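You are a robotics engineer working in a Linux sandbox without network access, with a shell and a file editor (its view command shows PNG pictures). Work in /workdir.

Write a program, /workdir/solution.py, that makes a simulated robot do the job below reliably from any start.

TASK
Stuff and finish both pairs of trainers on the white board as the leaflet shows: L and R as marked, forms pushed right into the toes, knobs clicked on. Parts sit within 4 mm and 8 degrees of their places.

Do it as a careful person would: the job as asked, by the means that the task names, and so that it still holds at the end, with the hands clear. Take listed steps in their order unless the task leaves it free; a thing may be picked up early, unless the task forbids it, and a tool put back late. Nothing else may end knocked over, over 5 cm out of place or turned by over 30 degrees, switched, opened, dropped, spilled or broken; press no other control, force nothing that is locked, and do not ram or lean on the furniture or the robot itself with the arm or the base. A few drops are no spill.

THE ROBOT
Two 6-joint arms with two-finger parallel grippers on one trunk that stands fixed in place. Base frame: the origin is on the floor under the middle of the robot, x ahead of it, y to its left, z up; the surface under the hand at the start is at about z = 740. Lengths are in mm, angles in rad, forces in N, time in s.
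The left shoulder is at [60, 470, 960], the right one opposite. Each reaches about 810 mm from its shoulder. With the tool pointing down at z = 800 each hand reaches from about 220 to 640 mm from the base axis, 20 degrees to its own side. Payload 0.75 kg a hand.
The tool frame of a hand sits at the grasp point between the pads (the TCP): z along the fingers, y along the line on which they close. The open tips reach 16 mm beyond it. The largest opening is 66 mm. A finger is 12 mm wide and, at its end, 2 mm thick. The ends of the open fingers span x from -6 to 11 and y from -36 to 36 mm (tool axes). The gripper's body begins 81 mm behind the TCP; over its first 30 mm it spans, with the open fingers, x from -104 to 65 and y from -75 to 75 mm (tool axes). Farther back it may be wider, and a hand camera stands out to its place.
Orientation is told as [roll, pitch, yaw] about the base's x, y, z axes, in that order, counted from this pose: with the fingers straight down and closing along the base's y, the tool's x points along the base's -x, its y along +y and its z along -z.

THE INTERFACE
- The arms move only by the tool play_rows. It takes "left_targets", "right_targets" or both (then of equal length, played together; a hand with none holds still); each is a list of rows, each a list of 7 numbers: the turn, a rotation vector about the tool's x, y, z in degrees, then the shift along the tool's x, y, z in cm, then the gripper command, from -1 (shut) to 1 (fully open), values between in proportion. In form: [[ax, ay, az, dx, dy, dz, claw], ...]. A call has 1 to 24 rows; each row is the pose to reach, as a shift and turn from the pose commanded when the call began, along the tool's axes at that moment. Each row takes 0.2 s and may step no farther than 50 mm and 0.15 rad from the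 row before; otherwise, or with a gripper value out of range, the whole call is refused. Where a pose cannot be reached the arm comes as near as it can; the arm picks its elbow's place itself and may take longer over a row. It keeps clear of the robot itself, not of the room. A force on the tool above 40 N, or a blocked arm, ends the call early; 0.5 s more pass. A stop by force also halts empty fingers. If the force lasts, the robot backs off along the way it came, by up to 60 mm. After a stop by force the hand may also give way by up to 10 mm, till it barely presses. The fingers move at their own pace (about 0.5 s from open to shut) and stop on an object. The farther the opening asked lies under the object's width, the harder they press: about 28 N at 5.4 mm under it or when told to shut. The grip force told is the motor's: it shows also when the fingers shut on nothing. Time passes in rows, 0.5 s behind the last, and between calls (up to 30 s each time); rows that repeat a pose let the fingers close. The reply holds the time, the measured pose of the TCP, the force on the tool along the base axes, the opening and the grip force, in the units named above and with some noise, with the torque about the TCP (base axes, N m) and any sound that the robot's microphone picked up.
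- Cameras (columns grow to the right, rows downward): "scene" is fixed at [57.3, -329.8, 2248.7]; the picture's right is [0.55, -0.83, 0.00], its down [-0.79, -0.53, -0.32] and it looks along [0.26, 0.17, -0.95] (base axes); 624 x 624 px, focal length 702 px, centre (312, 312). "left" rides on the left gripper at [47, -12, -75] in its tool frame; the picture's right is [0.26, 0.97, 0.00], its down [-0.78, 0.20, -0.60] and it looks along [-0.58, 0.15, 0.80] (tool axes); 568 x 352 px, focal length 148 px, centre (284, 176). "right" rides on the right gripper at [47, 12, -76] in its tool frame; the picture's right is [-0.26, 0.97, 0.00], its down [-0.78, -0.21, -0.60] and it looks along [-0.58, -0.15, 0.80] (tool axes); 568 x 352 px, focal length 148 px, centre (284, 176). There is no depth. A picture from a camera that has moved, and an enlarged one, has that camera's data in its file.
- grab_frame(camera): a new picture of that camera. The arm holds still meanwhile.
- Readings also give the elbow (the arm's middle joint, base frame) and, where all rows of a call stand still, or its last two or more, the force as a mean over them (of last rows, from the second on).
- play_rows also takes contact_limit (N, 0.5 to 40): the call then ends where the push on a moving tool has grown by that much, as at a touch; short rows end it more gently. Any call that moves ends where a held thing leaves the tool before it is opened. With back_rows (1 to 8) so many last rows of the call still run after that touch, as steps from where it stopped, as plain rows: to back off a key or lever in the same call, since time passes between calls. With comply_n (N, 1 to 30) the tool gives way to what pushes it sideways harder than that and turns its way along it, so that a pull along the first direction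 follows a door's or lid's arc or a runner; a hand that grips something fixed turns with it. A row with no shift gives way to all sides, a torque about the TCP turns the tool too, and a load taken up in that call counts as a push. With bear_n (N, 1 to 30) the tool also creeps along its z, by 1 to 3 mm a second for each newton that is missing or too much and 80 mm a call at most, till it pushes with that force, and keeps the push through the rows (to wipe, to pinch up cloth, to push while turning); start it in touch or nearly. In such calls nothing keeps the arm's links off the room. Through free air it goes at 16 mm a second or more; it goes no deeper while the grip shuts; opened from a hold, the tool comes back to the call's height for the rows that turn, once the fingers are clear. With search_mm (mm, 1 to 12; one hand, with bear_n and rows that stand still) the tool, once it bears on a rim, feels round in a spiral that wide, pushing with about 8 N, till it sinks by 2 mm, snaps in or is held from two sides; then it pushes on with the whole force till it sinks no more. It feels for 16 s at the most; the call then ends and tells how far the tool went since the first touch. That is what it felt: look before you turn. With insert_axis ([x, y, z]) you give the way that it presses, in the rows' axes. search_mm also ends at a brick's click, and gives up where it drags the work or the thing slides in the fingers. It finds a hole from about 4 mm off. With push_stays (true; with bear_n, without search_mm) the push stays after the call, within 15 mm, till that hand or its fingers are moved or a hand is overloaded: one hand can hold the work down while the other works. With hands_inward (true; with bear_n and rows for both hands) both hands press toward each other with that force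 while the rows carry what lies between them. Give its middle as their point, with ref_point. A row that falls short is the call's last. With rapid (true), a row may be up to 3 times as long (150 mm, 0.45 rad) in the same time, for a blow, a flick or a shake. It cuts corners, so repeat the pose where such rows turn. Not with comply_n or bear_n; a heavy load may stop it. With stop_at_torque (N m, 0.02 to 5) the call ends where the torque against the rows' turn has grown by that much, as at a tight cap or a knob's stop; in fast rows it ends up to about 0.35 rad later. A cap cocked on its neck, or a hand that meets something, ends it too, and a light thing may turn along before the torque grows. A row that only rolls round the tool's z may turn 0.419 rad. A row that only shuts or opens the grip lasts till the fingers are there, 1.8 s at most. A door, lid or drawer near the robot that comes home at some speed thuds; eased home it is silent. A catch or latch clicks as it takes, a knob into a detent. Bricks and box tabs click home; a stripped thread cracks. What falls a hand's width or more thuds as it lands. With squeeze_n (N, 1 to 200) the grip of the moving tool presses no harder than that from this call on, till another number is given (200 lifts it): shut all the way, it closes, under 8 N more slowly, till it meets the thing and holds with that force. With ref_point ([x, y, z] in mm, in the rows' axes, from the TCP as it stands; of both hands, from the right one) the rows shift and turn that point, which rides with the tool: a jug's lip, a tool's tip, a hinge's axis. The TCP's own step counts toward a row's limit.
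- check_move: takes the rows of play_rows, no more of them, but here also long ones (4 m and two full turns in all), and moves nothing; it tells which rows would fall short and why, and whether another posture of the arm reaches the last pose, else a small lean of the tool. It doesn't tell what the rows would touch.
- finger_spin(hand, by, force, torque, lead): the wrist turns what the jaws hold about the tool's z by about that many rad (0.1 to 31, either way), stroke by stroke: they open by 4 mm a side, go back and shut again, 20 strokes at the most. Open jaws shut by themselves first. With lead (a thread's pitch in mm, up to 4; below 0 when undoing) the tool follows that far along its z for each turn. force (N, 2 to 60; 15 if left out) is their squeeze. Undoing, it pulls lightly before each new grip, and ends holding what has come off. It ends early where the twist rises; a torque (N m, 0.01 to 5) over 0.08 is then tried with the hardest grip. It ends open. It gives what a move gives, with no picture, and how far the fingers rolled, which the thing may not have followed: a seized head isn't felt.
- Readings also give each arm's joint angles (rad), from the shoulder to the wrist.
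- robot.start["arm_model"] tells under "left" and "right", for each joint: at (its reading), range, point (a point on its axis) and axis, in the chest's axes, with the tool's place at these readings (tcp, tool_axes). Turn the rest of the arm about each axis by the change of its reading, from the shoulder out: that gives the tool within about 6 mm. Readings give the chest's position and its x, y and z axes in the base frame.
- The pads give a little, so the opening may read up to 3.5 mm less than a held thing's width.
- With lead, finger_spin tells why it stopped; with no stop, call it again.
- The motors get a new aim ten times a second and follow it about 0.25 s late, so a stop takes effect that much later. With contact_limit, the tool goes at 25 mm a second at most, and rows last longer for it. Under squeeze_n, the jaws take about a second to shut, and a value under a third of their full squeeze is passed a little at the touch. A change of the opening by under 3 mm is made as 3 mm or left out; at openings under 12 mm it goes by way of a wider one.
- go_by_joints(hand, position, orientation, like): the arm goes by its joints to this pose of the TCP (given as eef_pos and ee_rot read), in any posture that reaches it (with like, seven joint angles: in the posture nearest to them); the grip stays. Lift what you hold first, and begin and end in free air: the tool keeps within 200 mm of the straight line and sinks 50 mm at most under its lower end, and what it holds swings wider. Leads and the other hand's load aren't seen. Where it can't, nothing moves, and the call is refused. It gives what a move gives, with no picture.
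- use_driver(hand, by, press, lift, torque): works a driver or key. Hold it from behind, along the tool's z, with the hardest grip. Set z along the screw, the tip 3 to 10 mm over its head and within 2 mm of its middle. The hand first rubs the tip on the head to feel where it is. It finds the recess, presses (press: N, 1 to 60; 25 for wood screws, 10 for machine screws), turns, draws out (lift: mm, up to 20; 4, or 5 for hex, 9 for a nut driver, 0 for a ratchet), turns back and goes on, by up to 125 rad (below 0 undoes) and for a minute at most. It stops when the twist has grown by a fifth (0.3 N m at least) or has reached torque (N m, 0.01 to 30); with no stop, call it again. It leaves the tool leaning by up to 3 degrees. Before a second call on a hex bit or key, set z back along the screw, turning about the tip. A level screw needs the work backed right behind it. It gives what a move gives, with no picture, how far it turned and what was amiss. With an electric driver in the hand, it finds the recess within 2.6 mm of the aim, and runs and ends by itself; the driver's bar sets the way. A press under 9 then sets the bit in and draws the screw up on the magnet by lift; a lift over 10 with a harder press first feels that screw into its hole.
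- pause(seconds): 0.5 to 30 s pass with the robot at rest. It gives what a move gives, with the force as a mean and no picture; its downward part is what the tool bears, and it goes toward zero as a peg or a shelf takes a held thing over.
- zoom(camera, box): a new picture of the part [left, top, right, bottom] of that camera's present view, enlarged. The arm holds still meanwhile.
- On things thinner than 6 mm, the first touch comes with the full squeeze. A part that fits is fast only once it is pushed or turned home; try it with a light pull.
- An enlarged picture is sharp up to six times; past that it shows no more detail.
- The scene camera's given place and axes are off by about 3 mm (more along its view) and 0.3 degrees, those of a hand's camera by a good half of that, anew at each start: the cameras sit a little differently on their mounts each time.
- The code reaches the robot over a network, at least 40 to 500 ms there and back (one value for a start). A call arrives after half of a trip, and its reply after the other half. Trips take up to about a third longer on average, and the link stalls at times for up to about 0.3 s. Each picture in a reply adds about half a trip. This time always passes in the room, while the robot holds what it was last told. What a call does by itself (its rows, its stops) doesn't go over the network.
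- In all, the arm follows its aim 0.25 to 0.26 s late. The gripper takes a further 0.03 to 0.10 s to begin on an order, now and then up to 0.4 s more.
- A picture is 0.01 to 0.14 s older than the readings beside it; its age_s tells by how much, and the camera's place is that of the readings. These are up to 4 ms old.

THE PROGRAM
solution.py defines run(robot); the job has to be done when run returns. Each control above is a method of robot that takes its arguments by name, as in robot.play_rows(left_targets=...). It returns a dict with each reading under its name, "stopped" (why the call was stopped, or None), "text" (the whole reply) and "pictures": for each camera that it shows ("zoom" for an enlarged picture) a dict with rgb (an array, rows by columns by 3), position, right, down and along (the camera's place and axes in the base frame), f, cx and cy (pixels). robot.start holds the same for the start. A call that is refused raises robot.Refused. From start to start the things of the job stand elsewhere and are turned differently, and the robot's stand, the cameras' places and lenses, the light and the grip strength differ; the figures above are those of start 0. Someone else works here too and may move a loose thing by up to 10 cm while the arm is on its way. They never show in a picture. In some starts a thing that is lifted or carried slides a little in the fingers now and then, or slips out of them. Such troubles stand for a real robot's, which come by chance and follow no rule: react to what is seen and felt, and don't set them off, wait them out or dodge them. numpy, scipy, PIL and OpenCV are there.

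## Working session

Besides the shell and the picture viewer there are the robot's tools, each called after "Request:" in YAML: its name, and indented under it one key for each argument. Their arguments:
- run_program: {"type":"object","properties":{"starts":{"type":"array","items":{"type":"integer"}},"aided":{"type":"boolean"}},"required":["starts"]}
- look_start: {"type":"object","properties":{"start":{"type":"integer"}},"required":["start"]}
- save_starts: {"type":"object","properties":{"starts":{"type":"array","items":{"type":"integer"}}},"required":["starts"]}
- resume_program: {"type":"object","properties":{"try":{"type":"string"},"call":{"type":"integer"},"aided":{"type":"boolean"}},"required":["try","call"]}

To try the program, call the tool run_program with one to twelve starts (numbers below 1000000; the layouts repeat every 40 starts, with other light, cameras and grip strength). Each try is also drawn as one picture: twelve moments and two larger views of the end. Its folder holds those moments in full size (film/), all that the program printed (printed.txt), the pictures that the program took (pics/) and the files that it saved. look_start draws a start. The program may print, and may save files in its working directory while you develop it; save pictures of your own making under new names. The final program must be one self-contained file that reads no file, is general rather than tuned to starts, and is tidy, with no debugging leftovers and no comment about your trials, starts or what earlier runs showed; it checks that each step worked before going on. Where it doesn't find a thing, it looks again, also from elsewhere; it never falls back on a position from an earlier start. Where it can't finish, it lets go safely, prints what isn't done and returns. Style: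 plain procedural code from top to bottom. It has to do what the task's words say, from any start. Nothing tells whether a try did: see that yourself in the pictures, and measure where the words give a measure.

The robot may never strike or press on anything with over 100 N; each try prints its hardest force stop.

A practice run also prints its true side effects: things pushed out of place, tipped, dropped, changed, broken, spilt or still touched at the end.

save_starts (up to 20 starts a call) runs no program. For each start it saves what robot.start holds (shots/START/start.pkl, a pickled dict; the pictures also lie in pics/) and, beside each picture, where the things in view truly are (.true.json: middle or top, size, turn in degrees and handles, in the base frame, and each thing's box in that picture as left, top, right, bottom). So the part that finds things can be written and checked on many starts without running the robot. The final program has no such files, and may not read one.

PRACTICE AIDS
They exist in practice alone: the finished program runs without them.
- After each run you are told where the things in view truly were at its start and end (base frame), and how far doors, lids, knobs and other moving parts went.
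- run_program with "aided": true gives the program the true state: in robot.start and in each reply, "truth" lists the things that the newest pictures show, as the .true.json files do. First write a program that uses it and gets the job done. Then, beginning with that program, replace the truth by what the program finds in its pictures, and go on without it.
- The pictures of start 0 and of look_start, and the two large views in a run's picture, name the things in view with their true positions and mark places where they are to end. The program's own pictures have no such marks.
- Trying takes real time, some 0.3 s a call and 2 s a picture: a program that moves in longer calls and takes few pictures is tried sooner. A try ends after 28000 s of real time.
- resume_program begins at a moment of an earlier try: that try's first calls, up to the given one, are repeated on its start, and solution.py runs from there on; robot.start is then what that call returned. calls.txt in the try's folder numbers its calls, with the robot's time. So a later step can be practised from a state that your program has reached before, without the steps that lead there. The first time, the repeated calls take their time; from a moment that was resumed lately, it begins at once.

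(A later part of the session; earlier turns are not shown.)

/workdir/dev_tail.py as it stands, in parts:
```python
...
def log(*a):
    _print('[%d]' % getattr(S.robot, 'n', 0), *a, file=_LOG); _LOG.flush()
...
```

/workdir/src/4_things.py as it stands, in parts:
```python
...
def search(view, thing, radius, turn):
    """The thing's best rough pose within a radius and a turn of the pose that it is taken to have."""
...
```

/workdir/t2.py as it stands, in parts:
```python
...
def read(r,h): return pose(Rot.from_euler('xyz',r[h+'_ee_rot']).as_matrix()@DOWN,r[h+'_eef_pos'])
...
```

Request:
run_program:
  starts: [120,122,123,124,127,128,131,132,133,135,138,139]
  aided: true

```text
start 120: the program ran to its end; ended at 1268 s after 838 calls; force stops 0; side effects: none; picture: runs/072_start120/film.png
truly, at the start (base frame, mm): small black trainer middle [519.0, -297.0, 787.0], turned -91.0 degrees; small shoe form middle [325.0, 401.0, 756.0], turned 115.0 degrees; small black trainer middle [537.0, 396.0, 787.0], turned -108.0 degrees; small shoe form middle [346.0, 266.0, 756.0], turned -178.0 degrees; small orange trainer middle [518.0, 232.0, 787.0], turned -83.0 degrees; small shoe form middle [343.0, -305.0, 756.0], turned -3.0 degrees; small orange trainer middle [615.0, -448.0, 787.0], turned 75.0 degrees; small shoe form middle [412.0, -503.0, 756.0], turned -51.0 degrees; black size ring middle [330.0, -93.0, 747.0], turned 17.0 degrees; orange size ring middle [291.0, -39.0, 747.0], turned -9.0 degrees; yellow lot card middle [306.0, -212.0, 782.0], turned -7.0 degrees; lacing knob middle [340.0, 165.0, 746.0], turned -17.0 degrees; lacing knob middle [315.0, 103.0, 746.0], turned -178.0 degrees; lacing knob middle [274.0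, 27.0, 746.0], turned -160.0 degrees; lacing knob middle [344.0, -41.0, 746.0], turned 88.0 degrees; card stand middle [306.0, -212.0, 749.0], turned -7.0 degrees
truly, at the end (base frame, mm): small black trainer middle [490.0, 114.0, 795.0], turned -90.0 degrees; small shoe form middle [535.0, 16.0, 783.0], turned -92.0 degrees; small black trainer middle [490.0, 17.0, 795.0], turned -91.0 degrees; small shoe form middle [537.0, 113.0, 783.0], turned -93.0 degrees; small orange trainer middle [490.0, -85.0, 795.0], turned -90.0 degrees; small shoe form middle [538.0, -183.0, 783.0], turned -87.0 degrees; small orange trainer middle [491.0, -183.0, 795.0], turned -91.0 degrees; small shoe form middle [535.0, -86.0, 783.0], turned -87.0 degrees; black size ring middle [377.0, 65.0, 763.0], turned 62.0 degrees; orange size ring middle [377.0, -135.0, 763.0], turned -83.0 degrees; yellow lot card middle [608.0, -36.0, 794.0], turned -90.0 degrees; lacing knob middle [531.0, 115.0, 822.0], turned -17.0 degrees; lacing knob middle [531.0, 16.0, 822.0], turned 108.0 degrees; lacing knob middle [531.0, -85.0, 822.0], turned -158.0 degrees; lacing knob middle [532.0, -184.0, 822.0], turned 76.0 degrees
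truly, parts that move: small orange left trainer tongue turns from -40 (shut) to 75 (open) degrees: 0 at the start, -0.4 to 56.2 on the way, 1 at the end; small black left trainer tongue turns from -40 (shut) to 75 (open) degrees: 0 at the start, -0.3 to 54.4 on the way, 1 at the end; small orange right trainer tongue turns from -40 (shut) to 75 (open) degrees: 0 at the start, -6.7 to 53.2 on the way, 0.8 at the end; small black right trainer tongue turns from -40 (shut) to 75 (open) degrees: 0 at the start, -0.3 to 54.2 on the way, 0.3 at the end
Trouble: the form is not where it was

start 122: the program ran to its end; ended at 1530 s after 923 calls; force stops 0; side effects: none; picture: runs/072_start122/film.png
truly, at the start (base frame, mm): small black trainer middle [509.0, -208.0, 787.0], turned -92.0 degrees; small shoe form middle [492.0, 503.0, 756.0], turned 122.0 degrees; small black trainer middle [622.0, 539.0, 787.0], turned -8.0 degrees; small shoe form middle [324.0, 370.0, 756.0], turned 177.0 degrees; small orange trainer middle [488.0, 319.0, 787.0], turned -90.0 degrees; small shoe form middle [337.0, -174.0, 756.0], turned 6.0 degrees; small orange trainer middle [562.0, -351.0, 787.0], turned -102.0 degrees; small shoe form middle [347.0, -404.0, 756.0], turned 152.0 degrees; black size ring middle [359.0, -266.0, 747.0], turned -38.0 degrees; orange size ring middle [313.0, -316.0, 747.0], turned 179.0 degrees; yellow lot card middle [323.0, -18.0, 782.0], turned 14.0 degrees; lacing knob middle [334.0, 132.0, 746.0], turned -63.0 degrees; lacing knob middle [318.0, 261.0, 746.0], turned -125.0 degrees; lacing knob middle [282.0, 179.0, 746.0], turned -114.0 degrees; lacing knob middle [276.0, 72.0, 746.0], turned -84.0 degrees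; small black left trainer tongue middle [511.0, -208.0, 805.0], turned to 0.0 degrees (shut -40.0, open 75.0)
truly, at the end (base frame, mm): small black trainer middle [489.0, 214.0, 795.0], turned -90.0 degrees; small black trainer middle [490.0, 116.0, 795.0], turned -91.0 degrees; small shoe form middle [536.0, 213.0, 783.0], turned -92.0 degrees; small orange trainer middle [490.0, 17.0, 795.0], turned -91.0 degrees; small shoe form middle [538.0, -85.0, 783.0], turned -84.0 degrees; small orange trainer middle [492.0, -85.0, 795.0], turned -89.0 degrees; small shoe form middle [534.0, 14.0, 783.0], turned -92.0 degrees; black size ring middle [377.0, 164.0, 763.0], turned 51.0 degrees; orange size ring middle [377.0, -34.0, 763.0], turned 89.0 degrees; yellow lot card middle [603.0, 66.0, 793.0], turned 90.0 degrees; lacing knob middle [531.0, 16.0, 822.0], turned -122.0 degrees; lacing knob middle [530.0, 215.0, 822.0], turned -125.0 degrees; lacing knob middle [531.0, 115.0, 822.0], turned 52.0 degrees; lacing knob middle [533.0, -85.0, 822.0], turned -128.0 degrees
truly, parts that move: small black left trainer tongue turns from -40 (shut) to 75 (open) degrees: 0 at the start, -0.3 to 53.4 on the way, 0.8 at the end; small orange left trainer tongue turns from -40 (shut) to 75 (open) degrees: 0 at the start, -0.3 to 54 on the way, 0.5 at the end; small black right trainer tongue turns from -40 (shut) to 75 (open) degrees: 0 at the start, -0.6 to 54.3 on the way, 0.5 at the end; small orange right trainer tongue turns from -40 (shut) to 75 (open) degrees: 0 at the start, -0.5 to 54.3 on the way, 0.8 at the end
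Trouble: the form is not where it was

start 123: the program ran to its end; ended at 1683 s after 1091 calls; force stops 0; side effects: none; picture: runs/072_start123/film.png
truly, at the start (base frame, mm): small black trainer middle [591.0, -303.0, 787.0], turned -63.0 degrees; small shoe form middle [494.0, 424.0, 756.0], turned 129.0 degrees; small black trainer middle [725.0, 436.0, 787.0], turned 48.0 degrees; small shoe form middle [472.0, 287.0, 756.0], turned -153.0 degrees; small orange trainer middle [657.0, 233.0, 787.0], turned 79.0 degrees; small shoe form middle [407.0, -296.0, 756.0], turned 19.0 degrees; small orange trainer middle [675.0, -515.0, 787.0], turned 101.0 degrees; small shoe form middle [410.0, -450.0, 756.0], turned 4.0 degrees; black size ring middle [423.0, -135.0, 747.0], turned -43.0 degrees; orange size ring middle [386.0, -80.0, 747.0], turned -86.0 degrees; yellow lot card middle [413.0, -195.0, 782.0], turned -5.0 degrees; lacing knob middle [422.0, 150.0, 746.0], turned -76.0 degrees; lacing knob middle [440.0, 64.0, 746.0], turned -53.0 degrees; lacing knob middle [379.0, 20.0, 746.0], turned 79.0 degrees; lacing knob middle [431.0, -21.0, 746.0], turned -30.0 degrees; card stand middle [413.0, -195.0, 749.0], turned -5.0 degrees
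truly, at the end (base frame, mm): small black trainer middle [590.0, 115.0, 795.0], turned -91.0 degrees; small shoe form middle [635.0, 15.0, 783.0], turned -91.0 degrees; small black trainer middle [590.0, 17.0, 795.0], turned -92.0 degrees; small shoe form middle [637.0, 112.0, 783.0], turned -94.0 degrees; small orange trainer middle [591.0, -87.0, 795.0], turned -90.0 degrees; small shoe form middle [636.0, -182.0, 783.0], turned -85.0 degrees; small orange trainer middle [590.0, -186.0, 795.0], turned -90.0 degrees; small shoe form middle [636.0, -86.0, 783.0], turned -90.0 degrees; black size ring middle [476.0, 65.0, 763.0], turned 2.0 degrees; orange size ring middle [478.0, -136.0, 763.0], turned -86.0 degrees; yellow lot card middle [708.0, -36.0, 794.0], turned 90.0 degrees; lacing knob middle [632.0, 115.0, 822.0], turned -149.0 degrees; lacing knob middle [631.0, 15.0, 822.0], turned -93.0 degrees; lacing knob middle [632.0, -186.0, 822.0], turned 76.0 degrees; lacing knob middle [632.0, -86.0, 822.0], turned -3.0 degrees
truly, parts that move: small orange left trainer tongue turns from -40 (shut) to 75 (open) degrees: 0 at the start, 0 to 54.7 on the way, 0.9 at the end; small black left trainer tongue turns from -40 (shut) to 75 (open) degrees: 0 at the start, -4.3 to 53.8 on the way, 0.3 at the end; small black right trainer tongue turns from -40 (shut) to 75 (open) degrees: 0 at the start, -0.4 to 56.6 on the way, 0.6 at the end; small orange right trainer tongue turns from -40 (shut) to 75 (open) degrees: 0 at the start, -0.3 to 54.1 on the way, 0.7 at the end

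start 124: the program ran to its end; ended at 1495 s after 892 calls; force stops 0; side effects: none; picture: runs/072_start124/film.png
truly, at the start (base frame, mm): small black trainer middle [555.0, -238.0, 787.0], turned -92.0 degrees; small shoe form middle [279.0, 430.0, 756.0], turned 134.0 degrees; small black trainer middle [516.0, 419.0, 787.0], turned -78.0 degrees; small shoe form middle [322.0, 282.0, 756.0], turned 176.0 degrees; small orange trainer middle [518.0, 279.0, 787.0], turned -86.0 degrees; small shoe form middle [348.0, -262.0, 756.0], turned 30.0 degrees; small orange trainer middle [535.0, -459.0, 787.0], turned -37.0 degrees; small shoe form middle [346.0, -470.0, 756.0], turned 162.0 degrees; black size ring middle [324.0, -105.0, 747.0], turned 1.0 degrees; orange size ring middle [315.0, -32.0, 747.0], turned 50.0 degrees; yellow lot card middle [312.0, -163.0, 782.0], turned -5.0 degrees; lacing knob middle [339.0, 122.0, 746.0], turned -93.0 degrees; lacing knob middle [312.0, 194.0, 746.0], turned 67.0 degrees; lacing knob middle [335.0, 60.0, 746.0], turned 130.0 degrees; lacing knob middle [283.0, 55.0, 746.0], turned -167.0 degrees; small black left trainer tongue middle [557.0, -237.0, 805.0], turned to 0.0 degrees (shut -40.0, open 75.0)
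truly, at the end (base frame, mm): small black trainer middle [490.0, 164.0, 795.0], turned -90.0 degrees; small shoe form middle [536.0, 65.0, 783.0], turned -95.0 degrees; small black trainer middle [490.0, 65.0, 795.0], turned -92.0 degrees; small shoe form middle [538.0, 163.0, 783.0], turned -94.0 degrees; small orange trainer middle [491.0, -37.0, 795.0], turned -88.0 degrees; small shoe form middle [536.0, -33.0, 783.0], turned -86.0 degrees; small orange trainer middle [490.0, -133.0, 795.0], turned -91.0 degrees; small shoe form middle [537.0, -132.0, 783.0], turned -90.0 degrees; black size ring middle [378.0, 114.0, 763.0], turned 15.0 degrees; orange size ring middle [377.0, -85.0, 763.0], turned 48.0 degrees; yellow lot card middle [607.0, 14.0, 794.0], turned -90.0 degrees; lacing knob middle [531.0, 64.0, 822.0], turned -94.0 degrees; lacing knob middle [532.0, 164.0, 822.0], turned 67.0 degrees; lacing knob middle [532.0, -34.0, 822.0], turned 149.0 degrees; lacing knob middle [531.0, -134.0, 822.0], turned -169.0 degrees
truly, parts that move: small black left trainer tongue turns from -40 (shut) to 75 (open) degrees: 0 at the start, -0.3 to 54.2 on the way, 1 at the end; small orange left trainer tongue turns from -40 (shut) to 75 (open) degrees: 0 at the start, -0.3 to 54 on the way, 0.7 at the end; small black right trainer tongue turns from -40 (shut) to 75 (open) degrees: 0 at the start, -2.7 to 55.5 on the way, -0.3 at the end; small orange right trainer tongue turns from -40 (shut) to 75 (open) degrees: 0 at the start, -0.3 to 53.9 on the way, 1 at the end

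start 127: the program ran to its end; ended at 1737 s after 1065 calls; force stops 0; side effects: none; picture: runs/072_start127/film.png
truly, at the start (base frame, mm): small black trainer middle [478.0, -195.0, 787.0], turned -99.0 degrees; small shoe form middle [348.0, 574.0, 756.0], turned 51.0 degrees; small black trainer middle [584.0, 555.0, 787.0], turned 65.0 degrees; small shoe form middle [321.0, 329.0, 756.0], turned -10.0 degrees; small orange trainer middle [561.0, 364.0, 787.0], turned -117.0 degrees; small shoe form middle [294.0, -253.0, 756.0], turned 20.0 degrees; small orange trainer middle [673.0, -348.0, 787.0], turned -79.0 degrees; small shoe form middle [366.0, -401.0, 756.0], turned 96.0 degrees; black size ring middle [336.0, -19.0, 747.0], turned -1.0 degrees; orange size ring middle [287.0, 23.0, 747.0], turned 170.0 degrees; yellow lot card middle [300.0, -92.0, 782.0], turned 7.0 degrees; lacing knob middle [392.0, 290.0, 746.0], turned -94.0 degrees; lacing knob middle [343.0, 160.0, 746.0], turned 144.0 degrees; lacing knob middle [284.0, 146.0, 746.0], turned 138.0 degrees; lacing knob middle [345.0, 107.0, 746.0], turned -162.0 degrees; card stand middle [300.0, -92.0, 749.0], turned 7.0 degrees
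truly, at the end (base frame, mm): small black trainer middle [491.0, 215.0, 795.0], turned -91.0 degrees; small shoe form middle [537.0, 212.0, 783.0], turned -93.0 degrees; small black trainer middle [491.0, 116.0, 795.0], turned -90.0 degrees; small shoe form middle [536.0, 116.0, 783.0], turned -93.0 degrees; small orange trainer middle [491.0, 16.0, 795.0], turned -91.0 degrees; small shoe form middle [537.0, 12.0, 783.0], turned -97.0 degrees; small orange trainer middle [490.0, -86.0, 795.0], turned -90.0 degrees; small shoe form middle [534.0, -84.0, 783.0], turned -83.0 degrees; black size ring middle [376.0, 165.0, 763.0], turned 35.0 degrees; orange size ring middle [377.0, -35.0, 763.0], turned -117.0 degrees; yellow lot card middle [606.0, 66.0, 793.0], turned 90.0 degrees; lacing knob middle [532.0, 15.0, 822.0], turned -48.0 degrees; lacing knob middle [532.0, 214.0, 822.0], turned 144.0 degrees; lacing knob middle [531.0, -86.0, 822.0], turned 138.0 degrees; lacing knob middle [532.0, 115.0, 822.0], turned -163.0 degrees
truly, parts that move: small orange left trainer tongue turns from -40 (shut) to 75 (open) degrees: 0 at the start, -0.3 to 54.2 on the way, 0.2 at the end; small black left trainer tongue turns from -40 (shut) to 75 (open) degrees: 0 at the start, -0.7 to 53.6 on the way, 0.9 at the end; small black right trainer tongue turns from -40 (shut) to 75 (open) degrees: 0 at the start, -0.3 to 53.9 on the way, 0.3 at the end; small orange right trainer tongue turns from -40 (shut) to 75 (open) degrees: 0 at the start, -0.3 to 54.7 on the way, 1 at the end
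Trouble: the left arm was stopped: out of reach

start 128: the program ran to its end; ended at 1704 s after 973 calls; force stops 0; side effects: none; picture: runs/072_start128/film.png
truly, at the start (base frame, mm): small black trainer middle [527.0, -297.0, 787.0], turned -93.0 degrees; small shoe form middle [325.0, 417.0, 756.0], turned -136.0 degrees; small black trainer middle [523.0, 445.0, 787.0], turned -93.0 degrees; small shoe form middle [314.0, 283.0, 756.0], turned 167.0 degrees; small orange trainer middle [498.0, 274.0, 787.0], turned -81.0 degrees; small shoe form middle [344.0, -252.0, 756.0], turned 8.0 degrees; small orange trainer middle [565.0, -475.0, 787.0], turned 131.0 degrees; small shoe form middle [337.0, -443.0, 756.0], turned 0.0 degrees; black size ring middle [271.0, 72.0, 747.0], turned 27.0 degrees; orange size ring middle [262.0, -80.0, 747.0], turned -49.0 degrees; yellow lot card middle [300.0, -155.0, 782.0], turned 7.0 degrees; lacing knob middle [290.0, 196.0, 746.0], turned -88.0 degrees; lacing knob middle [290.0, 143.0, 746.0], turned -67.0 degrees; lacing knob middle [332.0, 74.0, 746.0], turned -53.0 degrees; lacing knob middle [332.0, -83.0, 746.0], turned -74.0 degrees; small black left trainer tongue middle [529.0, -297.0, 805.0], turned to 0.0 degrees (shut -40.0, open 75.0)
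truly, at the end (base frame, mm): small black trainer middle [490.0, 165.0, 795.0], turned -90.0 degrees; small shoe form middle [536.0, 66.0, 783.0], turned -93.0 degrees; small black trainer middle [491.0, 66.0, 795.0], turned -91.0 degrees; small shoe form middle [537.0, 164.0, 783.0], turned -93.0 degrees; small orange trainer middle [491.0, -37.0, 795.0], turned -89.0 degrees; small shoe form middle [536.0, -134.0, 783.0], turned -85.0 degrees; small orange trainer middle [489.0, -134.0, 795.0], turned -90.0 degrees; small shoe form middle [536.0, -35.0, 783.0], turned -89.0 degrees; black size ring middle [376.0, 115.0, 763.0], turned 146.0 degrees; orange size ring middle [377.0, -86.0, 763.0], turned 44.0 degrees; yellow lot card middle [606.0, 16.0, 793.0], turned 90.0 degrees; lacing knob middle [532.0, 65.0, 822.0], turned 152.0 degrees; lacing knob middle [531.0, 165.0, 822.0], turned -67.0 degrees; lacing knob middle [533.0, -36.0, 822.0], turned -40.0 degrees; lacing knob middle [530.0, -135.0, 822.0], turned 120.0 degrees
truly, parts that move: small black left trainer tongue turns from -40 (shut) to 75 (open) degrees: 0 at the start, -0.8 to 53.8 on the way, 0.7 at the end; small orange left trainer tongue turns from -40 (shut) to 75 (open) degrees: 0 at the start, -0.3 to 54.5 on the way, 0.3 at the end; small black right trainer tongue turns from -40 (shut) to 75 (open) degrees: 0 at the start, -1.7 to 53.4 on the way, 0.1 at the end; small orange right trainer tongue turns from -40 (shut) to 75 (open) degrees: 0 at the start, -0.3 to 53.8 on the way, 0.6 at the end

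start 131: the program ran to its end; ended at 2702 s after 1347 calls; force stops 0; side effects: none; picture: runs/072_start131/film.png
truly, at the start (base frame, mm): small black trainer middle [492.0, -325.0, 787.0], turned 89.0 degrees; small shoe form middle [319.0, 404.0, 756.0], turned 15.0 degrees; small black trainer middle [608.0, 369.0, 787.0], turned 76.0 degrees; small shoe form middle [281.0, 261.0, 756.0], turned -167.0 degrees; small orange trainer middle [451.0, 217.0, 787.0], turned 94.0 degrees; small shoe form middle [286.0, -380.0, 756.0], turned 68.0 degrees; small orange trainer middle [477.0, -515.0, 787.0], turned 41.0 degrees; small shoe form middle [291.0, -547.0, 756.0], turned 19.0 degrees; black size ring middle [213.0, 32.0, 747.0], turned 74.0 degrees; orange size ring middle [283.0, -45.0, 747.0], turned -138.0 degrees; yellow lot card middle [261.0, -254.0, 782.0], turned -4.0 degrees; lacing knob middle [281.0, 149.0, 746.0], turned 36.0 degrees; lacing knob middle [264.0, 78.0, 746.0], turned -76.0 degrees; lacing knob middle [291.0, 12.0, 746.0], turned 172.0 degrees; lacing knob middle [237.0, -128.0, 746.0], turned 165.0 degrees; small black left trainer tongue middle [490.0, -326.0, 805.0], turned to 0.0 degrees (shut -40.0, open 75.0)
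truly, at the end (base frame, mm): small black trainer middle [440.0, 116.0, 795.0], turned -92.0 degrees; small shoe form middle [487.0, 114.0, 783.0], turned -92.0 degrees; small black trainer middle [440.0, 15.0, 795.0], turned -90.0 degrees; small shoe form middle [483.0, 14.0, 783.0], turned -92.0 degrees; small orange trainer middle [439.0, -86.0, 795.0], turned -90.0 degrees; small shoe form middle [487.0, -185.0, 783.0], turned -87.0 degrees; small orange trainer middle [440.0, -184.0, 795.0], turned -90.0 degrees; black size ring middle [326.0, 65.0, 763.0], turned -121.0 degrees; orange size ring middle [327.0, -134.0, 763.0], turned 161.0 degrees; yellow lot card middle [562.0, -37.0, 782.0], turned -91.0 degrees; lacing knob middle [482.0, 115.0, 822.0], turned 38.0 degrees; lacing knob middle [481.0, -185.0, 822.0], turned -32.0 degrees; lacing knob middle [481.0, 15.0, 822.0], turned 173.0 degrees; lacing knob middle [481.0, -86.0, 822.0], turned -44.0 degrees; white arch shank middle [313.0, 1010.0, 745.0], turned 0.0 degrees
truly, parts that move: small black left trainer tongue turns from -40 (shut) to 75 (open) degrees: 0 at the start, -0.3 to 54.4 on the way, 0.7 at the end; small orange left trainer tongue turns from -40 (shut) to 75 (open) degrees: 0 at the start, -0.3 to 53.9 on the way, 1.1 at the end; small orange right trainer tongue turns from -40 (shut) to 75 (open) degrees: 0 at the start, -0.3 to 54.2 on the way, 0.8 at the end; small black right trainer tongue turns from -40 (shut) to 75 (open) degrees: 0 at the start, -0.3 to 54.5 on the way, 0.2 at the end
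Trouble: the card is not where it was
Trouble: the card is not to be seen
Trouble: the card is not to be seen
Trouble: the card is not to be seen
Trouble: the card is not to be seen
FAILED at 37 the card in its slot

start 132: the program ran to its end; ended at 2586 s after 1432 calls; force stops 0; side effects: none; picture: runs/072_start132/film.png
truly, at the start (base frame, mm): small black trainer middle [624.0, -252.0, 787.0], turned 73.0 degrees; small shoe form middle [473.0, 474.0, 756.0], turned -6.0 degrees; small black trainer middle [673.0, 539.0, 787.0], turned 171.0 degrees; small shoe form middle [485.0, 340.0, 756.0], turned 164.0 degrees; small orange trainer middle [691.0, 354.0, 787.0], turned -91.0 degrees; small shoe form middle [411.0, -201.0, 756.0], turned -8.0 degrees; small orange trainer middle [672.0, -402.0, 787.0], turned 85.0 degrees; small shoe form middle [426.0, -367.0, 756.0], turned -20.0 degrees; black size ring middle [396.0, -8.0, 747.0], turned 170.0 degrees; orange size ring middle [408.0, 47.0, 747.0], turned 18.0 degrees; yellow lot card middle [414.0, -74.0, 782.0], turned 24.0 degrees; lacing knob middle [413.0, 285.0, 746.0], turned -83.0 degrees; lacing knob middle [396.0, 181.0, 746.0], turned 112.0 degrees; lacing knob middle [383.0, 101.0, 746.0], turned -58.0 degrees; lacing knob middle [440.0, 105.0, 746.0], turned 22.0 degrees; card stand middle [414.0, -74.0, 749.0], turned 24.0 degrees
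truly, at the end (base frame, mm): small black trainer middle [590.0, 215.0, 795.0], turned -90.0 degrees; small shoe form middle [635.0, 115.0, 783.0], turned -91.0 degrees; small black trainer middle [590.0, 117.0, 795.0], turned -90.0 degrees; small shoe form middle [635.0, 215.0, 783.0], turned -93.0 degrees; small orange trainer middle [590.0, 16.0, 795.0], turned -92.0 degrees; small shoe form middle [638.0, 14.0, 783.0], turned -96.0 degrees; small orange trainer middle [588.0, -86.0, 795.0], turned -89.0 degrees; small shoe form middle [632.0, -86.0, 783.0], turned -90.0 degrees; black size ring middle [476.0, 165.0, 763.0], turned 170.0 degrees; orange size ring middle [477.0, -34.0, 763.0], turned 0.0 degrees; yellow lot card middle [706.0, 66.0, 793.0], turned 90.0 degrees; lacing knob middle [632.0, 16.0, 822.0], turned -142.0 degrees; lacing knob middle [631.0, 216.0, 822.0], turned 7.0 degrees; lacing knob middle [630.0, -85.0, 822.0], turned -116.0 degrees; lacing knob middle [631.0, 116.0, 822.0], turned -22.0 degrees
truly, parts that move: small orange left trainer tongue turns from -40 (shut) to 75 (open) degrees: 0 at the start, -0.8 to 63 on the way, 0.4 at the end; small black left trainer tongue turns from -40 (shut) to 75 (open) degrees: 0 at the start, -0.4 to 53.8 on the way, 0.5 at the end; small black right trainer tongue turns from -40 (shut) to 75 (open) degrees: 0 at the start, -0.3 to 54 on the way, 1 at the end; small orange right trainer tongue turns from -40 (shut) to 75 (open) degrees: 0 at the start, -1.4 to 62.1 on the way, 0.5 at the end
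Trouble: the orange ring does not go in
Trouble: the orange ring does not go in
Trouble: the orange ring does not go in
Trouble: something keeps the hand from the card

start 133: the program ran to its end; ended at 1461 s after 969 calls; force stops 0; side effects: none; picture: runs/072_start133/film.png
truly, at the start (base frame, mm): small black trainer middle [564.0, -136.0, 787.0], turned -94.0 degrees; small shoe form middle [372.0, 548.0, 756.0], turned -29.0 degrees; small black trainer middle [601.0, 597.0, 787.0], turned -126.0 degrees; small shoe form middle [365.0, 394.0, 756.0], turned -85.0 degrees; small orange trainer middle [577.0, 393.0, 787.0], turned -105.0 degrees; small shoe form middle [386.0, -168.0, 756.0], turned -3.0 degrees; small orange trainer middle [618.0, -348.0, 787.0], turned 162.0 degrees; small shoe form middle [461.0, -306.0, 756.0], turned 52.0 degrees; black size ring middle [327.0, 24.0, 747.0], turned -58.0 degrees; orange size ring middle [344.0, 90.0, 747.0], turned 43.0 degrees; yellow lot card middle [366.0, -57.0, 782.0], turned 1.0 degrees; lacing knob middle [380.0, 315.0, 746.0], turned 23.0 degrees; lacing knob middle [364.0, 234.0, 746.0], turned 50.0 degrees; lacing knob middle [392.0, 150.0, 746.0], turned 110.0 degrees; lacing knob middle [375.0, 36.0, 746.0], turned -179.0 degrees; card stand middle [366.0, -57.0, 749.0], turned 1.0 degrees
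truly, at the end (base frame, mm): small black trainer middle [540.0, 265.0, 795.0], turned -90.0 degrees; small shoe form middle [587.0, 263.0, 783.0], turned -96.0 degrees; small black trainer middle [541.0, 166.0, 795.0], turned -90.0 degrees; small shoe form middle [588.0, 166.0, 783.0], turned -94.0 degrees; small orange trainer middle [539.0, 65.0, 795.0], turned -89.0 degrees; small shoe form middle [583.0, 63.0, 783.0], turned -90.0 degrees; small orange trainer middle [540.0, -36.0, 795.0], turned -88.0 degrees; small shoe form middle [584.0, -35.0, 783.0], turned -87.0 degrees; black size ring middle [427.0, 216.0, 763.0], turned -58.0 degrees; orange size ring middle [427.0, 14.0, 763.0], turned 52.0 degrees; yellow lot card middle [656.0, 116.0, 793.0], turned 90.0 degrees; lacing knob middle [582.0, 165.0, 822.0], turned -51.0 degrees; lacing knob middle [581.0, 266.0, 822.0], turned 49.0 degrees; lacing knob middle [581.0, 66.0, 822.0], turned 53.0 degrees; lacing knob middle [581.0, -35.0, 822.0], turned -135.0 degrees
truly, parts that move: small orange left trainer tongue turns from -40 (shut) to 75 (open) degrees: 0 at the start, -1.7 to 62.6 on the way, -0.3 at the end; small black left trainer tongue turns from -40 (shut) to 75 (open) degrees: 0 at the start, -0.5 to 54.5 on the way, 1 at the end; small black right trainer tongue turns from -40 (shut) to 75 (open) degrees: 0 at the start, -0.4 to 55.9 on the way, 0.6 at the end; small orange right trainer tongue turns from -40 (shut) to 75 (open) degrees: 0 at the start, 0 to 50 on the way, 0.8 at the end

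start 135: the program ran to its end; ended at 1562 s after 1064 calls; force stops 0; side effects: none; picture: runs/072_start135/film.png
truly, at the start (base frame, mm): small black trainer middle [576.0, -196.0, 787.0], turned -72.0 degrees; small shoe form middle [387.0, 459.0, 756.0], turned -146.0 degrees; small black trainer middle [609.0, 571.0, 787.0], turned 81.0 degrees; small shoe form middle [365.0, 327.0, 756.0], turned 0.0 degrees; small orange trainer middle [575.0, 387.0, 787.0], turned 137.0 degrees; small shoe form middle [385.0, -225.0, 756.0], turned 25.0 degrees; small orange trainer middle [706.0, -337.0, 787.0], turned -90.0 degrees; small shoe form middle [404.0, -417.0, 756.0], turned 171.0 degrees; black size ring middle [358.0, -51.0, 747.0], turned 45.0 degrees; orange size ring middle [395.0, 8.0, 747.0], turned -6.0 degrees; yellow lot card middle [375.0, -108.0, 782.0], turned -5.0 degrees; lacing knob middle [391.0, 195.0, 746.0], turned -171.0 degrees; lacing knob middle [371.0, 74.0, 746.0], turned 27.0 degrees; lacing knob middle [321.0, 138.0, 746.0], turned -65.0 degrees; lacing knob middle [337.0, 8.0, 746.0], turned 157.0 degrees; card stand middle [375.0, -108.0, 749.0], turned -5.0 degrees
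truly, at the end (base frame, mm): small black trainer middle [539.0, 214.0, 795.0], turned -89.0 degrees; small shoe form middle [584.0, 211.0, 783.0], turned -91.0 degrees; small black trainer middle [540.0, 117.0, 795.0], turned -91.0 degrees; small shoe form middle [586.0, 118.0, 783.0], turned -95.0 degrees; small orange trainer middle [539.0, 16.0, 795.0], turned -91.0 degrees; small shoe form middle [583.0, 13.0, 783.0], turned -95.0 degrees; small orange trainer middle [539.0, -87.0, 795.0], turned -89.0 degrees; small shoe form middle [582.0, -83.0, 783.0], turned -86.0 degrees; black size ring middle [426.0, 164.0, 763.0], turned 75.0 degrees; orange size ring middle [427.0, -35.0, 763.0], turned -6.0 degrees; yellow lot card middle [657.0, 66.0, 794.0], turned 90.0 degrees; lacing knob middle [580.0, 215.0, 822.0], turned -171.0 degrees; lacing knob middle [581.0, -86.0, 822.0], turned 27.0 degrees; lacing knob middle [580.0, 16.0, 822.0], turned -140.0 degrees; lacing knob middle [581.0, 116.0, 822.0], turned 38.0 degrees
truly, parts that move: small orange left trainer tongue turns from -40 (shut) to 75 (open) degrees: 0 at the start, -0.7 to 60.4 on the way, 1 at the end; small black left trainer tongue turns from -40 (shut) to 75 (open) degrees: 0 at the start, -31.6 to 55.3 on the way, 0.6 at the end; small black right trainer tongue turns from -40 (shut) to 75 (open) degrees: 0 at the start, -3.2 to 54.2 on the way, 0.5 at the end; small orange right trainer tongue turns from -40 (shut) to 75 (open) degrees: 0 at the start, -0.3 to 54 on the way, 0.7 at the end
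Trouble: the right arm was stopped: stopped in row 7 (right hand): the held thing left the tool; the commanded pose is now the measured one
Trouble: the left arm was stopped: stopped in row 4 (left hand): the held thing left the tool; the commanded pose is now the measured one
Trouble: the form is not where it was

start 138: the program ran to its end; ended at 2005 s after 1148 calls; force stops 0; side effects: none; picture: runs/072_start138/film.png
truly, at the start (base frame, mm): small black trainer middle [606.0, -330.0, 787.0], turned -85.0 degrees; small shoe form middle [409.0, 402.0, 756.0], turned -6.0 degrees; small black trainer middle [617.0, 422.0, 787.0], turned 173.0 degrees; small shoe form middle [423.0, 249.0, 756.0], turned 176.0 degrees; small orange trainer middle [587.0, 236.0, 787.0], turned -97.0 degrees; small shoe form middle [409.0, -315.0, 756.0], turned 0.0 degrees; small orange trainer middle [602.0, -488.0, 787.0], turned 73.0 degrees; small shoe form middle [406.0, -453.0, 756.0], turned 49.0 degrees; black size ring middle [378.0, -123.0, 747.0], turned -177.0 degrees; orange size ring middle [434.0, -84.0, 747.0], turned -72.0 degrees; yellow lot card middle [426.0, -186.0, 782.0], turned -3.0 degrees; lacing knob middle [424.0, 149.0, 746.0], turned -121.0 degrees; lacing knob middle [442.0, 39.0, 746.0], turned -110.0 degrees; lacing knob middle [382.0, 77.0, 746.0], turned 136.0 degrees; lacing knob middle [388.0, 16.0, 746.0], turned -34.0 degrees; small black left trainer tongue middle [608.0, -329.0, 805.0], turned to 0.0 degrees (shut -40.0, open 75.0)
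truly, at the end (base frame, mm): small black trainer middle [590.0, 115.0, 795.0], turned -91.0 degrees; small shoe form middle [633.0, 13.0, 783.0], turned -91.0 degrees; small black trainer middle [589.0, 15.0, 795.0], turned -91.0 degrees; small shoe form middle [636.0, 113.0, 783.0], turned -93.0 degrees; small orange trainer middle [591.0, -85.0, 795.0], turned -90.0 degrees; small shoe form middle [635.0, -183.0, 783.0], turned -90.0 degrees; small orange trainer middle [590.0, -183.0, 795.0], turned -89.0 degrees; black size ring middle [477.0, 65.0, 763.0], turned -88.0 degrees; orange size ring middle [476.0, -135.0, 763.0], turned -85.0 degrees; yellow lot card middle [709.0, -35.0, 793.0], turned 90.0 degrees; lacing knob middle [631.0, 14.0, 822.0], turned 168.0 degrees; lacing knob middle [631.0, 115.0, 822.0], turned -154.0 degrees; lacing knob middle [631.0, -183.0, 822.0], turned 78.0 degrees; lacing knob middle [632.0, -85.0, 822.0], turned -35.0 degrees
truly, parts that move: small black left trainer tongue turns from -40 (shut) to 75 (open) degrees: 0 at the start, -0.4 to 54.5 on the way, 0.3 at the end; small orange left trainer tongue turns from -40 (shut) to 75 (open) degrees: 0 at the start, -3 to 54.8 on the way, 0.5 at the end; small black right trainer tongue turns from -40 (shut) to 75 (open) degrees: 0 at the start, -0.7 to 62 on the way, 0.5 at the end; small orange right trainer tongue turns from -40 (shut) to 75 (open) degrees: 0 at the start, -0.4 to 56.3 on the way, 0.1 at the end

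start 139: the program ran to its end; ended at 1707 s after 986 calls; force stops 0; side effects: none; picture: runs/072_start139/film.png
truly, at the start (base frame, mm): small black trainer middle [537.0, -195.0, 787.0], turned -96.0 degrees; small shoe form middle [336.0, 537.0, 756.0], turned 166.0 degrees; small black trainer middle [539.0, 535.0, 787.0], turned 77.0 degrees; small shoe form middle [316.0, 397.0, 756.0], turned -178.0 degrees; small orange trainer middle [505.0, 377.0, 787.0], turned -90.0 degrees; small shoe form middle [347.0, -194.0, 756.0], turned -53.0 degrees; small orange trainer middle [586.0, -404.0, 787.0], turned 103.0 degrees; small shoe form middle [371.0, -330.0, 756.0], turned 101.0 degrees; black size ring middle [310.0, 12.0, 747.0], turned -82.0 degrees; orange size ring middle [344.0, 63.0, 747.0], turned -100.0 degrees; yellow lot card middle [318.0, -53.0, 782.0], turned 0.0 degrees; lacing knob middle [335.0, 302.0, 746.0], turned -80.0 degrees; lacing knob middle [295.0, 228.0, 746.0], turned 1.0 degrees; lacing knob middle [325.0, 179.0, 746.0], turned -153.0 degrees; lacing knob middle [331.0, 117.0, 746.0], turned -123.0 degrees; card stand middle [318.0, -53.0, 749.0], turned 0.0 degrees
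truly, at the end (base frame, mm): small black trainer middle [490.0, 264.0, 795.0], turned -90.0 degrees; small shoe form middle [537.0, 263.0, 783.0], turned -93.0 degrees; small black trainer middle [489.0, 165.0, 795.0], turned -90.0 degrees; small shoe form middle [534.0, 164.0, 783.0], turned -92.0 degrees; small orange trainer middle [490.0, 63.0, 795.0], turned -90.0 degrees; small shoe form middle [535.0, 60.0, 783.0], turned -96.0 degrees; small orange trainer middle [490.0, -35.0, 795.0], turned -90.0 degrees; small shoe form middle [535.0, -34.0, 783.0], turned -87.0 degrees; black size ring middle [378.0, 215.0, 763.0], turned -81.0 degrees; orange size ring middle [377.0, 16.0, 763.0], turned -99.0 degrees; yellow lot card middle [606.0, 116.0, 793.0], turned 90.0 degrees; lacing knob middle [531.0, -35.0, 822.0], turned -122.0 degrees; lacing knob middle [531.0, 265.0, 822.0], turned 1.0 degrees; lacing knob middle [531.0, 63.0, 822.0], turned -153.0 degrees; lacing knob middle [530.0, 165.0, 822.0], turned -122.0 degrees; white wax crayon middle [451.0, -843.0, 747.0], turned -90.0 degrees
truly, parts that move: small orange left trainer tongue turns from -40 (shut) to 75 (open) degrees: 0 at the start, -10.6 to 54 on the way, 0.3 at the end; small black left trainer tongue turns from -40 (shut) to 75 (open) degrees: 0 at the start, -0.3 to 54.6 on the way, 1.2 at the end; small black right trainer tongue turns from -40 (shut) to 75 (open) degrees: 0 at the start, -0.2 to 53.9 on the way, 1.2 at the end; small orange right trainer tongue turns from -40 (shut) to 75 (open) degrees: 0 at the start, -0.3 to 54.1 on the way, 0.9 at the end
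Trouble: the left hand has no clear way
```

```bash
cd /workdir && cat > t100.py <<'E'
import glob,re,sys,numpy as np
fin=[]
for run in sys.argv[1:]:
  for f in sorted(glob.glob('runs/%s_*/log.txt'%run)):
    L=open(f).read().split('\n'); bay=None; res=None; out={}
    for l in L:
        m=re.search(r'STEP \d+ push_form \((\d)',l)
        if m: bay=int(m.group(1)); seen=None
        m=re.search(r'RESULT seen (\S+) shoe \((\S+) (\S+) .*form \[\s*(\S+)\s+(\S+)\s.*yaw (\S+)',l)
        if m:
            o=1 if bay%2==0 else -1
            res=(float(m.group(4)),o*float(m.group(5)),o*float(m.group(6)))
            if m.group(1)!='False': seen=np.array([float(x) for x in m.group(1).split(',')])*[1,o,o]
        if ' pushed ' in l and res:
            t=np.array([[float(x) for x in p.split(',')] for p in l.split('next')[0].split()[3:]])
            nx=[float(x) for x in l.split('next')[1].strip(' []').split()]
            out.setdefault(bay,[]).append('T(%.0f %.0f %.0f) S%s tip %.1f y%.0f>%.1f/%.1f'%(*res,'(%.1f %.1f %.0f)'%tuple(seen) if seen is not None else '-',t[-7:,0].max(),o*t[-3,1],nx[1],nx[2]))
            last=res if seen is None else (np.array(res)+seen)/2
            if 'True' in l: fin.append(last)
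            res=None; seen=None
    for b,v in out.items(): print(f.split('/')[1][9:],b,' | '.join(v))
fin=np.array(fin); print(fin.mean(0),fin.std(0)); print('dist',np.sort(np.hypot(fin[:,0]-45.3,fin[:,1]))[-8:].round(1),'yaw',np.sort(abs(fin[:,2]))[-8:].round(1))
E
python3 t100.py 072
```

```text
120 0 T(39 -3 -3) S(39.9 -2.1 -3) tip -12.2 y0>-7.3/2.4 | T(48 -2 -3) S(48.0 -1.8 -3) tip -6.7 y2>-6.6/1.6
120 1 T(40 4 1) S(40.4 3.7 0) tip -12.6 y1>-8.1/-4.0 | T(45 2 3) S(45.3 0.6 2) tip -8.9 y-2>-7.4/0.1
120 2 T(40 2 2) S(40.2 3.0 2) tip -11.8 y2>-7.1/-4.0 | T(47 -1 3) S(46.5 -0.2 3) tip -7.9 y-4>-6.4/2.5
120 3 T(40 -2 -3) S(40.9 -1.6 -4) tip -11.4 y7>-7.3/1.0 | T(48 -2 -4) S(48.0 -2.0 -3) tip -7.0 y3>-6.6/1.8
122 0 T(41 -2 -3) S(40.7 -1.2 -3) tip -11.9 y2>-7.6/0.7 | T(49 -2 -2) S(48.9 -1.7 -2) tip -8.0 y1>-6.9/2.0
122 1 T(40 3 3) S(39.7 2.8 3) tip -13.3 y-0>-8.2/-3.7 | T(46 -0 5) S(46.1 -0.5 5) tip -10.0 y-3>-7.5/3.8
122 2 T(40 -2 -1) S(39.3 -0.8 -1) tip -14.0 y-2>-8.6/1.1 | T(45 -2 0) S(45.4 -0.9 1) tip -9.7 y-1>-7.9/2.1
122 3 T(40 -3 -3) S(39.4 -3.1 -3) tip -13.1 y1>-7.8/4.1 | T(47 -2 -4) S(46.6 -2.0 -4) tip -8.4 y2>-7.1/1.3
123 0 T(40 -4 -4) S(40.1 -3.5 -4) tip -12.2 y1>-7.4/4.4 | T(47 -3 -5) S(46.8 -3.1 -5) tip -8.4 y3>-6.7/3.0
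123 1 T(39 -0 -0) S(39.3 -1.7 -1) tip -13.3 y2>-7.9/2.7 | T(45 0 -1) S(46.2 -0.3 -2) tip -9.3 y2>-7.2/-0.6
123 2 T(40 2 -1) S(39.7 2.1 -1) tip -12.5 y2>-7.5/-4.0 | T(46 -0 0) S(45.8 0.8 0) tip -8.4 y-2>-6.8/-1.4
123 3 T(39 -4 -5) S(37.9 -3.4 -5) tip -15.5 y5>-9.1/3.8 | T(43 -4 -5) S(43.2 -3.3 -5) tip -10.1 y4>-7.7/3.5 | T(47 -3 -4) S(46.7 -3.1 -5) tip -8.4 y5>-7.0/3.3
124 0 T(41 -2 -2) S(41.5 -1.5 -2) tip -11.8 y1>-8.1/1.9 | T(47 -1 -4) S(48.0 -0.5 -4) tip -8.2 y2>-7.4/-1.1
124 1 T(41 2 1) S(40.9 3.0 1) tip -12.1 y2>-7.9/-4.0 | T(47 -0 2) S(47.3 -0.2 2) tip -7.1 y-1>-7.2/1.4
124 2 T(40 4 0) S(40.1 4.6 0) tip -12.5 y2>-7.7/-4.0 | T(44 2 2) S(44.9 1.4 2) tip -9.5 y-3>-7.0/-1.7
124 3 T(40 -2 -4) S(40.2 -0.9 -4) tip -12.5 y5>-7.8/-0.5 | T(48 -2 -0) S(48.1 -2.4 -1) tip -8.2 y0>-7.1/4.1
127 0 T(44 -1 -3) S(43.7 -0.9 -3) tip -10.7 y2>-8.6/0.3 | T(48 -2 -2) S(48.5 -1.8 -2) tip -8.0 y0>-7.9/2.0
127 1 T(42 2 -0) S(42.3 2.8 0) tip -10.0 y3>-7.0/-4.0 | T(47 -2 3) S(47.3 -1.8 2) tip -7.2 y-3>-6.3/4.7
127 2 T(41 -3 -3) S(40.3 -2.2 -3) tip -11.8 y2>-7.2/2.3 | T(49 -2 -4) S(48.0 -0.9 -4) tip -6.0 y1>-6.5/-0.4
127 3 T(39 -4 -8) S(38.9 -3.6 -7) tip -15.4 y10>-9.8/2.7 | T(42 -5 -7) S(41.9 -4.0 -7) tip -12.3 y7>-8.9/3.9 | T(43 -4 -7) S(43.3 -3.1 -6) tip -11.5 y5>-8.2/2.1 | T(45 -4 -7) S(44.3 -2.9 -6) tip -9.5 y4>-7.5/1.7
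128 0 T(40 -1 -3) S(41.3 -0.6 -2) tip -10.9 y1>-7.1/-0.3 | T(47 -2 -2) S(48.0 -0.6 -2) tip -8.2 y0>-6.4/-0.1
128 1 T(40 2 2) S(41.0 2.7 1) tip -12.6 y1>-8.5/-4.0 | T(46 -0 3) S(46.4 -0.0 3) tip -8.8 y-2>-7.8/1.9
128 2 T(41 1 -2) S(40.7 2.8 -1) tip -12.5 y2>-8.2/-4.0 | T(46 1 0) S(46.3 1.1 0) tip -9.9 y-2>-7.5/-2.0
128 3 T(40 -4 -2) S(40.1 -2.9 -2) tip -12.2 y1>-7.4/4.4 | T(49 -1 -6) S(48.2 -0.8 -5) tip -7.1 y6>-6.7/-1.4
131 0 T(39 -1 0) S(40.1 -0.6 0) tip -11.5 y-2>-7.0/1.2 | T(47 -1 1) S(48.8 -1.7 -1) tip -6.6 y2>-6.3/2.6
131 1 T(41 3 -0) S(40.7 3.3 0) tip -12.2 y2>-7.9/-4.0 | T(45 1 2) S(46.0 -0.6 1) tip -8.6 y-2>-7.2/1.6
131 2 T(39 2 1) S(39.6 2.1 -1) tip -13.4 y2>-8.2/-4.0 | T(46 -1 4) S(46.2 -0.9 2) tip -9.5 y-2>-7.5/3.2
131 3 T(39 -1 -3) S(39.4 -0.9 -3) tip -11.2 y1>-7.0/0.0 | T(47 -2 -2) S(49.1 -0.3 -1) tip -8.2 y1>-6.3/0.3
132 0 T(38 -3 -3) S(39.9 -2.6 -3) tip -13.3 y1>-8.3/3.3 | T(46 -2 -4) S(46.3 -0.9 -4) tip -9.4 y1>-7.6/-0.7
132 1 T(40 3 1) S(39.6 3.9 1) tip -13.3 y2>-8.2/-4.0 | T(46 1 1) S(46.8 1.0 1) tip -8.4 y-2>-7.5/-1.5
132 2 T(40 -4 -3) S(38.6 -3.4 -3) tip -13.7 y0>-7.7/4.7 | T(47 -2 -5) S(48.8 -2.2 -5) tip -9.2 y3>-7.0/1.2
132 3 T(41 3 -2) S(41.3 2.1 -4) tip -13.1 y3>-9.2/-4.0 | T(44 0 1) S(45.5 0.0 0) tip -10.9 y-4>-8.5/0.1
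133 0 T(40 -2 -5) S(39.3 -2.5 -4) tip -11.3 y7>-7.0/2.1 | T(48 -2 -6) S(47.9 -1.8 -5) tip -7.6 y4>-6.3/0.5
133 1 T(39 4 1) S(39.0 3.7 1) tip -12.5 y-1>-7.0/-4.0 | T(47 -0 4) S(47.1 -0.7 3) tip -8.5 y-2>-6.3/3.1
133 2 T(40 -3 -2) S(41.4 -2.8 -2) tip -13.2 y-0>-9.4/4.3 | T(45 -4 0) S(45.5 -2.6 1) tip -11.1 y2>-8.7/5.0
133 3 T(41 -0 -0) S(41.0 -0.6 -0) tip -12.7 y-0>-8.7/0.8 | T(44 -0 -1) S(44.1 -0.6 -1) tip -10.1 y1>-8.0/0.6
135 0 T(39 -2 -4) S(39.5 -1.3 -3) tip -13.3 y3>-8.0/0.9 | T(47 -2 -3) S(47.5 -2.6 -4) tip -9.0 y1>-7.3/2.3
135 1 T(41 3 1) S(40.5 3.5 1) tip -12.7 y2>-8.2/-4.0 | T(47 -1 3) S(47.3 -1.0 4) tip -10.1 y-3>-7.5/4.1
135 2 T(41 -2 -4) S(42.0 -2.9 -4) tip -12.3 y2>-9.0/3.1 | T(45 -4 -4) S(45.0 -3.2 -5) tip -10.1 y0>-8.3/3.1
135 3 T(41 -3 -2) S(40.9 -1.0 -1) tip -13.3 y4>-9.1/1.5 | T(45 -2 -3) S(44.5 -2.0 -3) tip -10.3 y2>-8.4/2.0
138 0 T(41 -1 -3) S(42.0 -1.0 -3) tip -10.7 y2>-7.4/0.2 | T(46 -1 -3) S(47.0 -1.3 -3) tip -7.6 y-0>-6.7/0.7
138 1 T(38 1 -1) S(38.2 0.8 -2) tip -15.3 y1>-9.0/-2.8 | T(45 1 -0) S(45.0 0.3 -1) tip -10.0 y0>-8.3/-1.0
138 2 T(41 2 -1) S(40.6 2.5 -0) tip -13.4 y2>-9.1/-4.0 | T(46 0 2) S(45.5 1.1 2) tip -9.0 y-2>-8.4/-0.7
138 3 T(39 2 -1) S(39.7 2.2 -1) tip -13.2 y2>-8.0/-4.0 | T(46 0 2) S- tip -10.4 y-3>-7.3/2.0 | T(46 0 1) S(46.5 0.6 1) tip -10.1 y1>-6.6/-0.4
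139 0 T(41 -1 -3) S(40.8 -1.2 -3) tip -12.2 y4>-8.0/0.7 | T(47 -2 -2) S(47.7 -1.9 -2) tip -8.1 y-1>-7.3/2.3
139 1 T(40 4 2) S(40.3 3.4 1) tip -12.9 y-2>-8.3/-4.0 | T(46 1 2) S(46.5 0.2 2) tip -9.3 y-3>-7.6/0.8
139 2 T(41 -4 -5) S(40.6 -3.2 -4) tip -11.7 y2>-7.3/3.6 | T(48 -3 -6) S(47.4 -1.0 -4) tip -8.6 y2>-6.6/-0.3
139 3 T(41 -2 -1) S(40.2 -2.5 -1) tip -12.0 y2>-7.3/4.2 | T(46 -1 -3) S(45.1 -1.9 -3) tip -8.4 y4>-6.6/2.0
[46.578125   -1.08229167 -1.06666667] [1.23363902 1.26916514 2.99642727]
dist [3.4 3.4 3.4 3.5 3.5 3.6 3.6 4. ] yaw [4.6 5.  5.  5.  5.  5.5 5.6 6.7]
```

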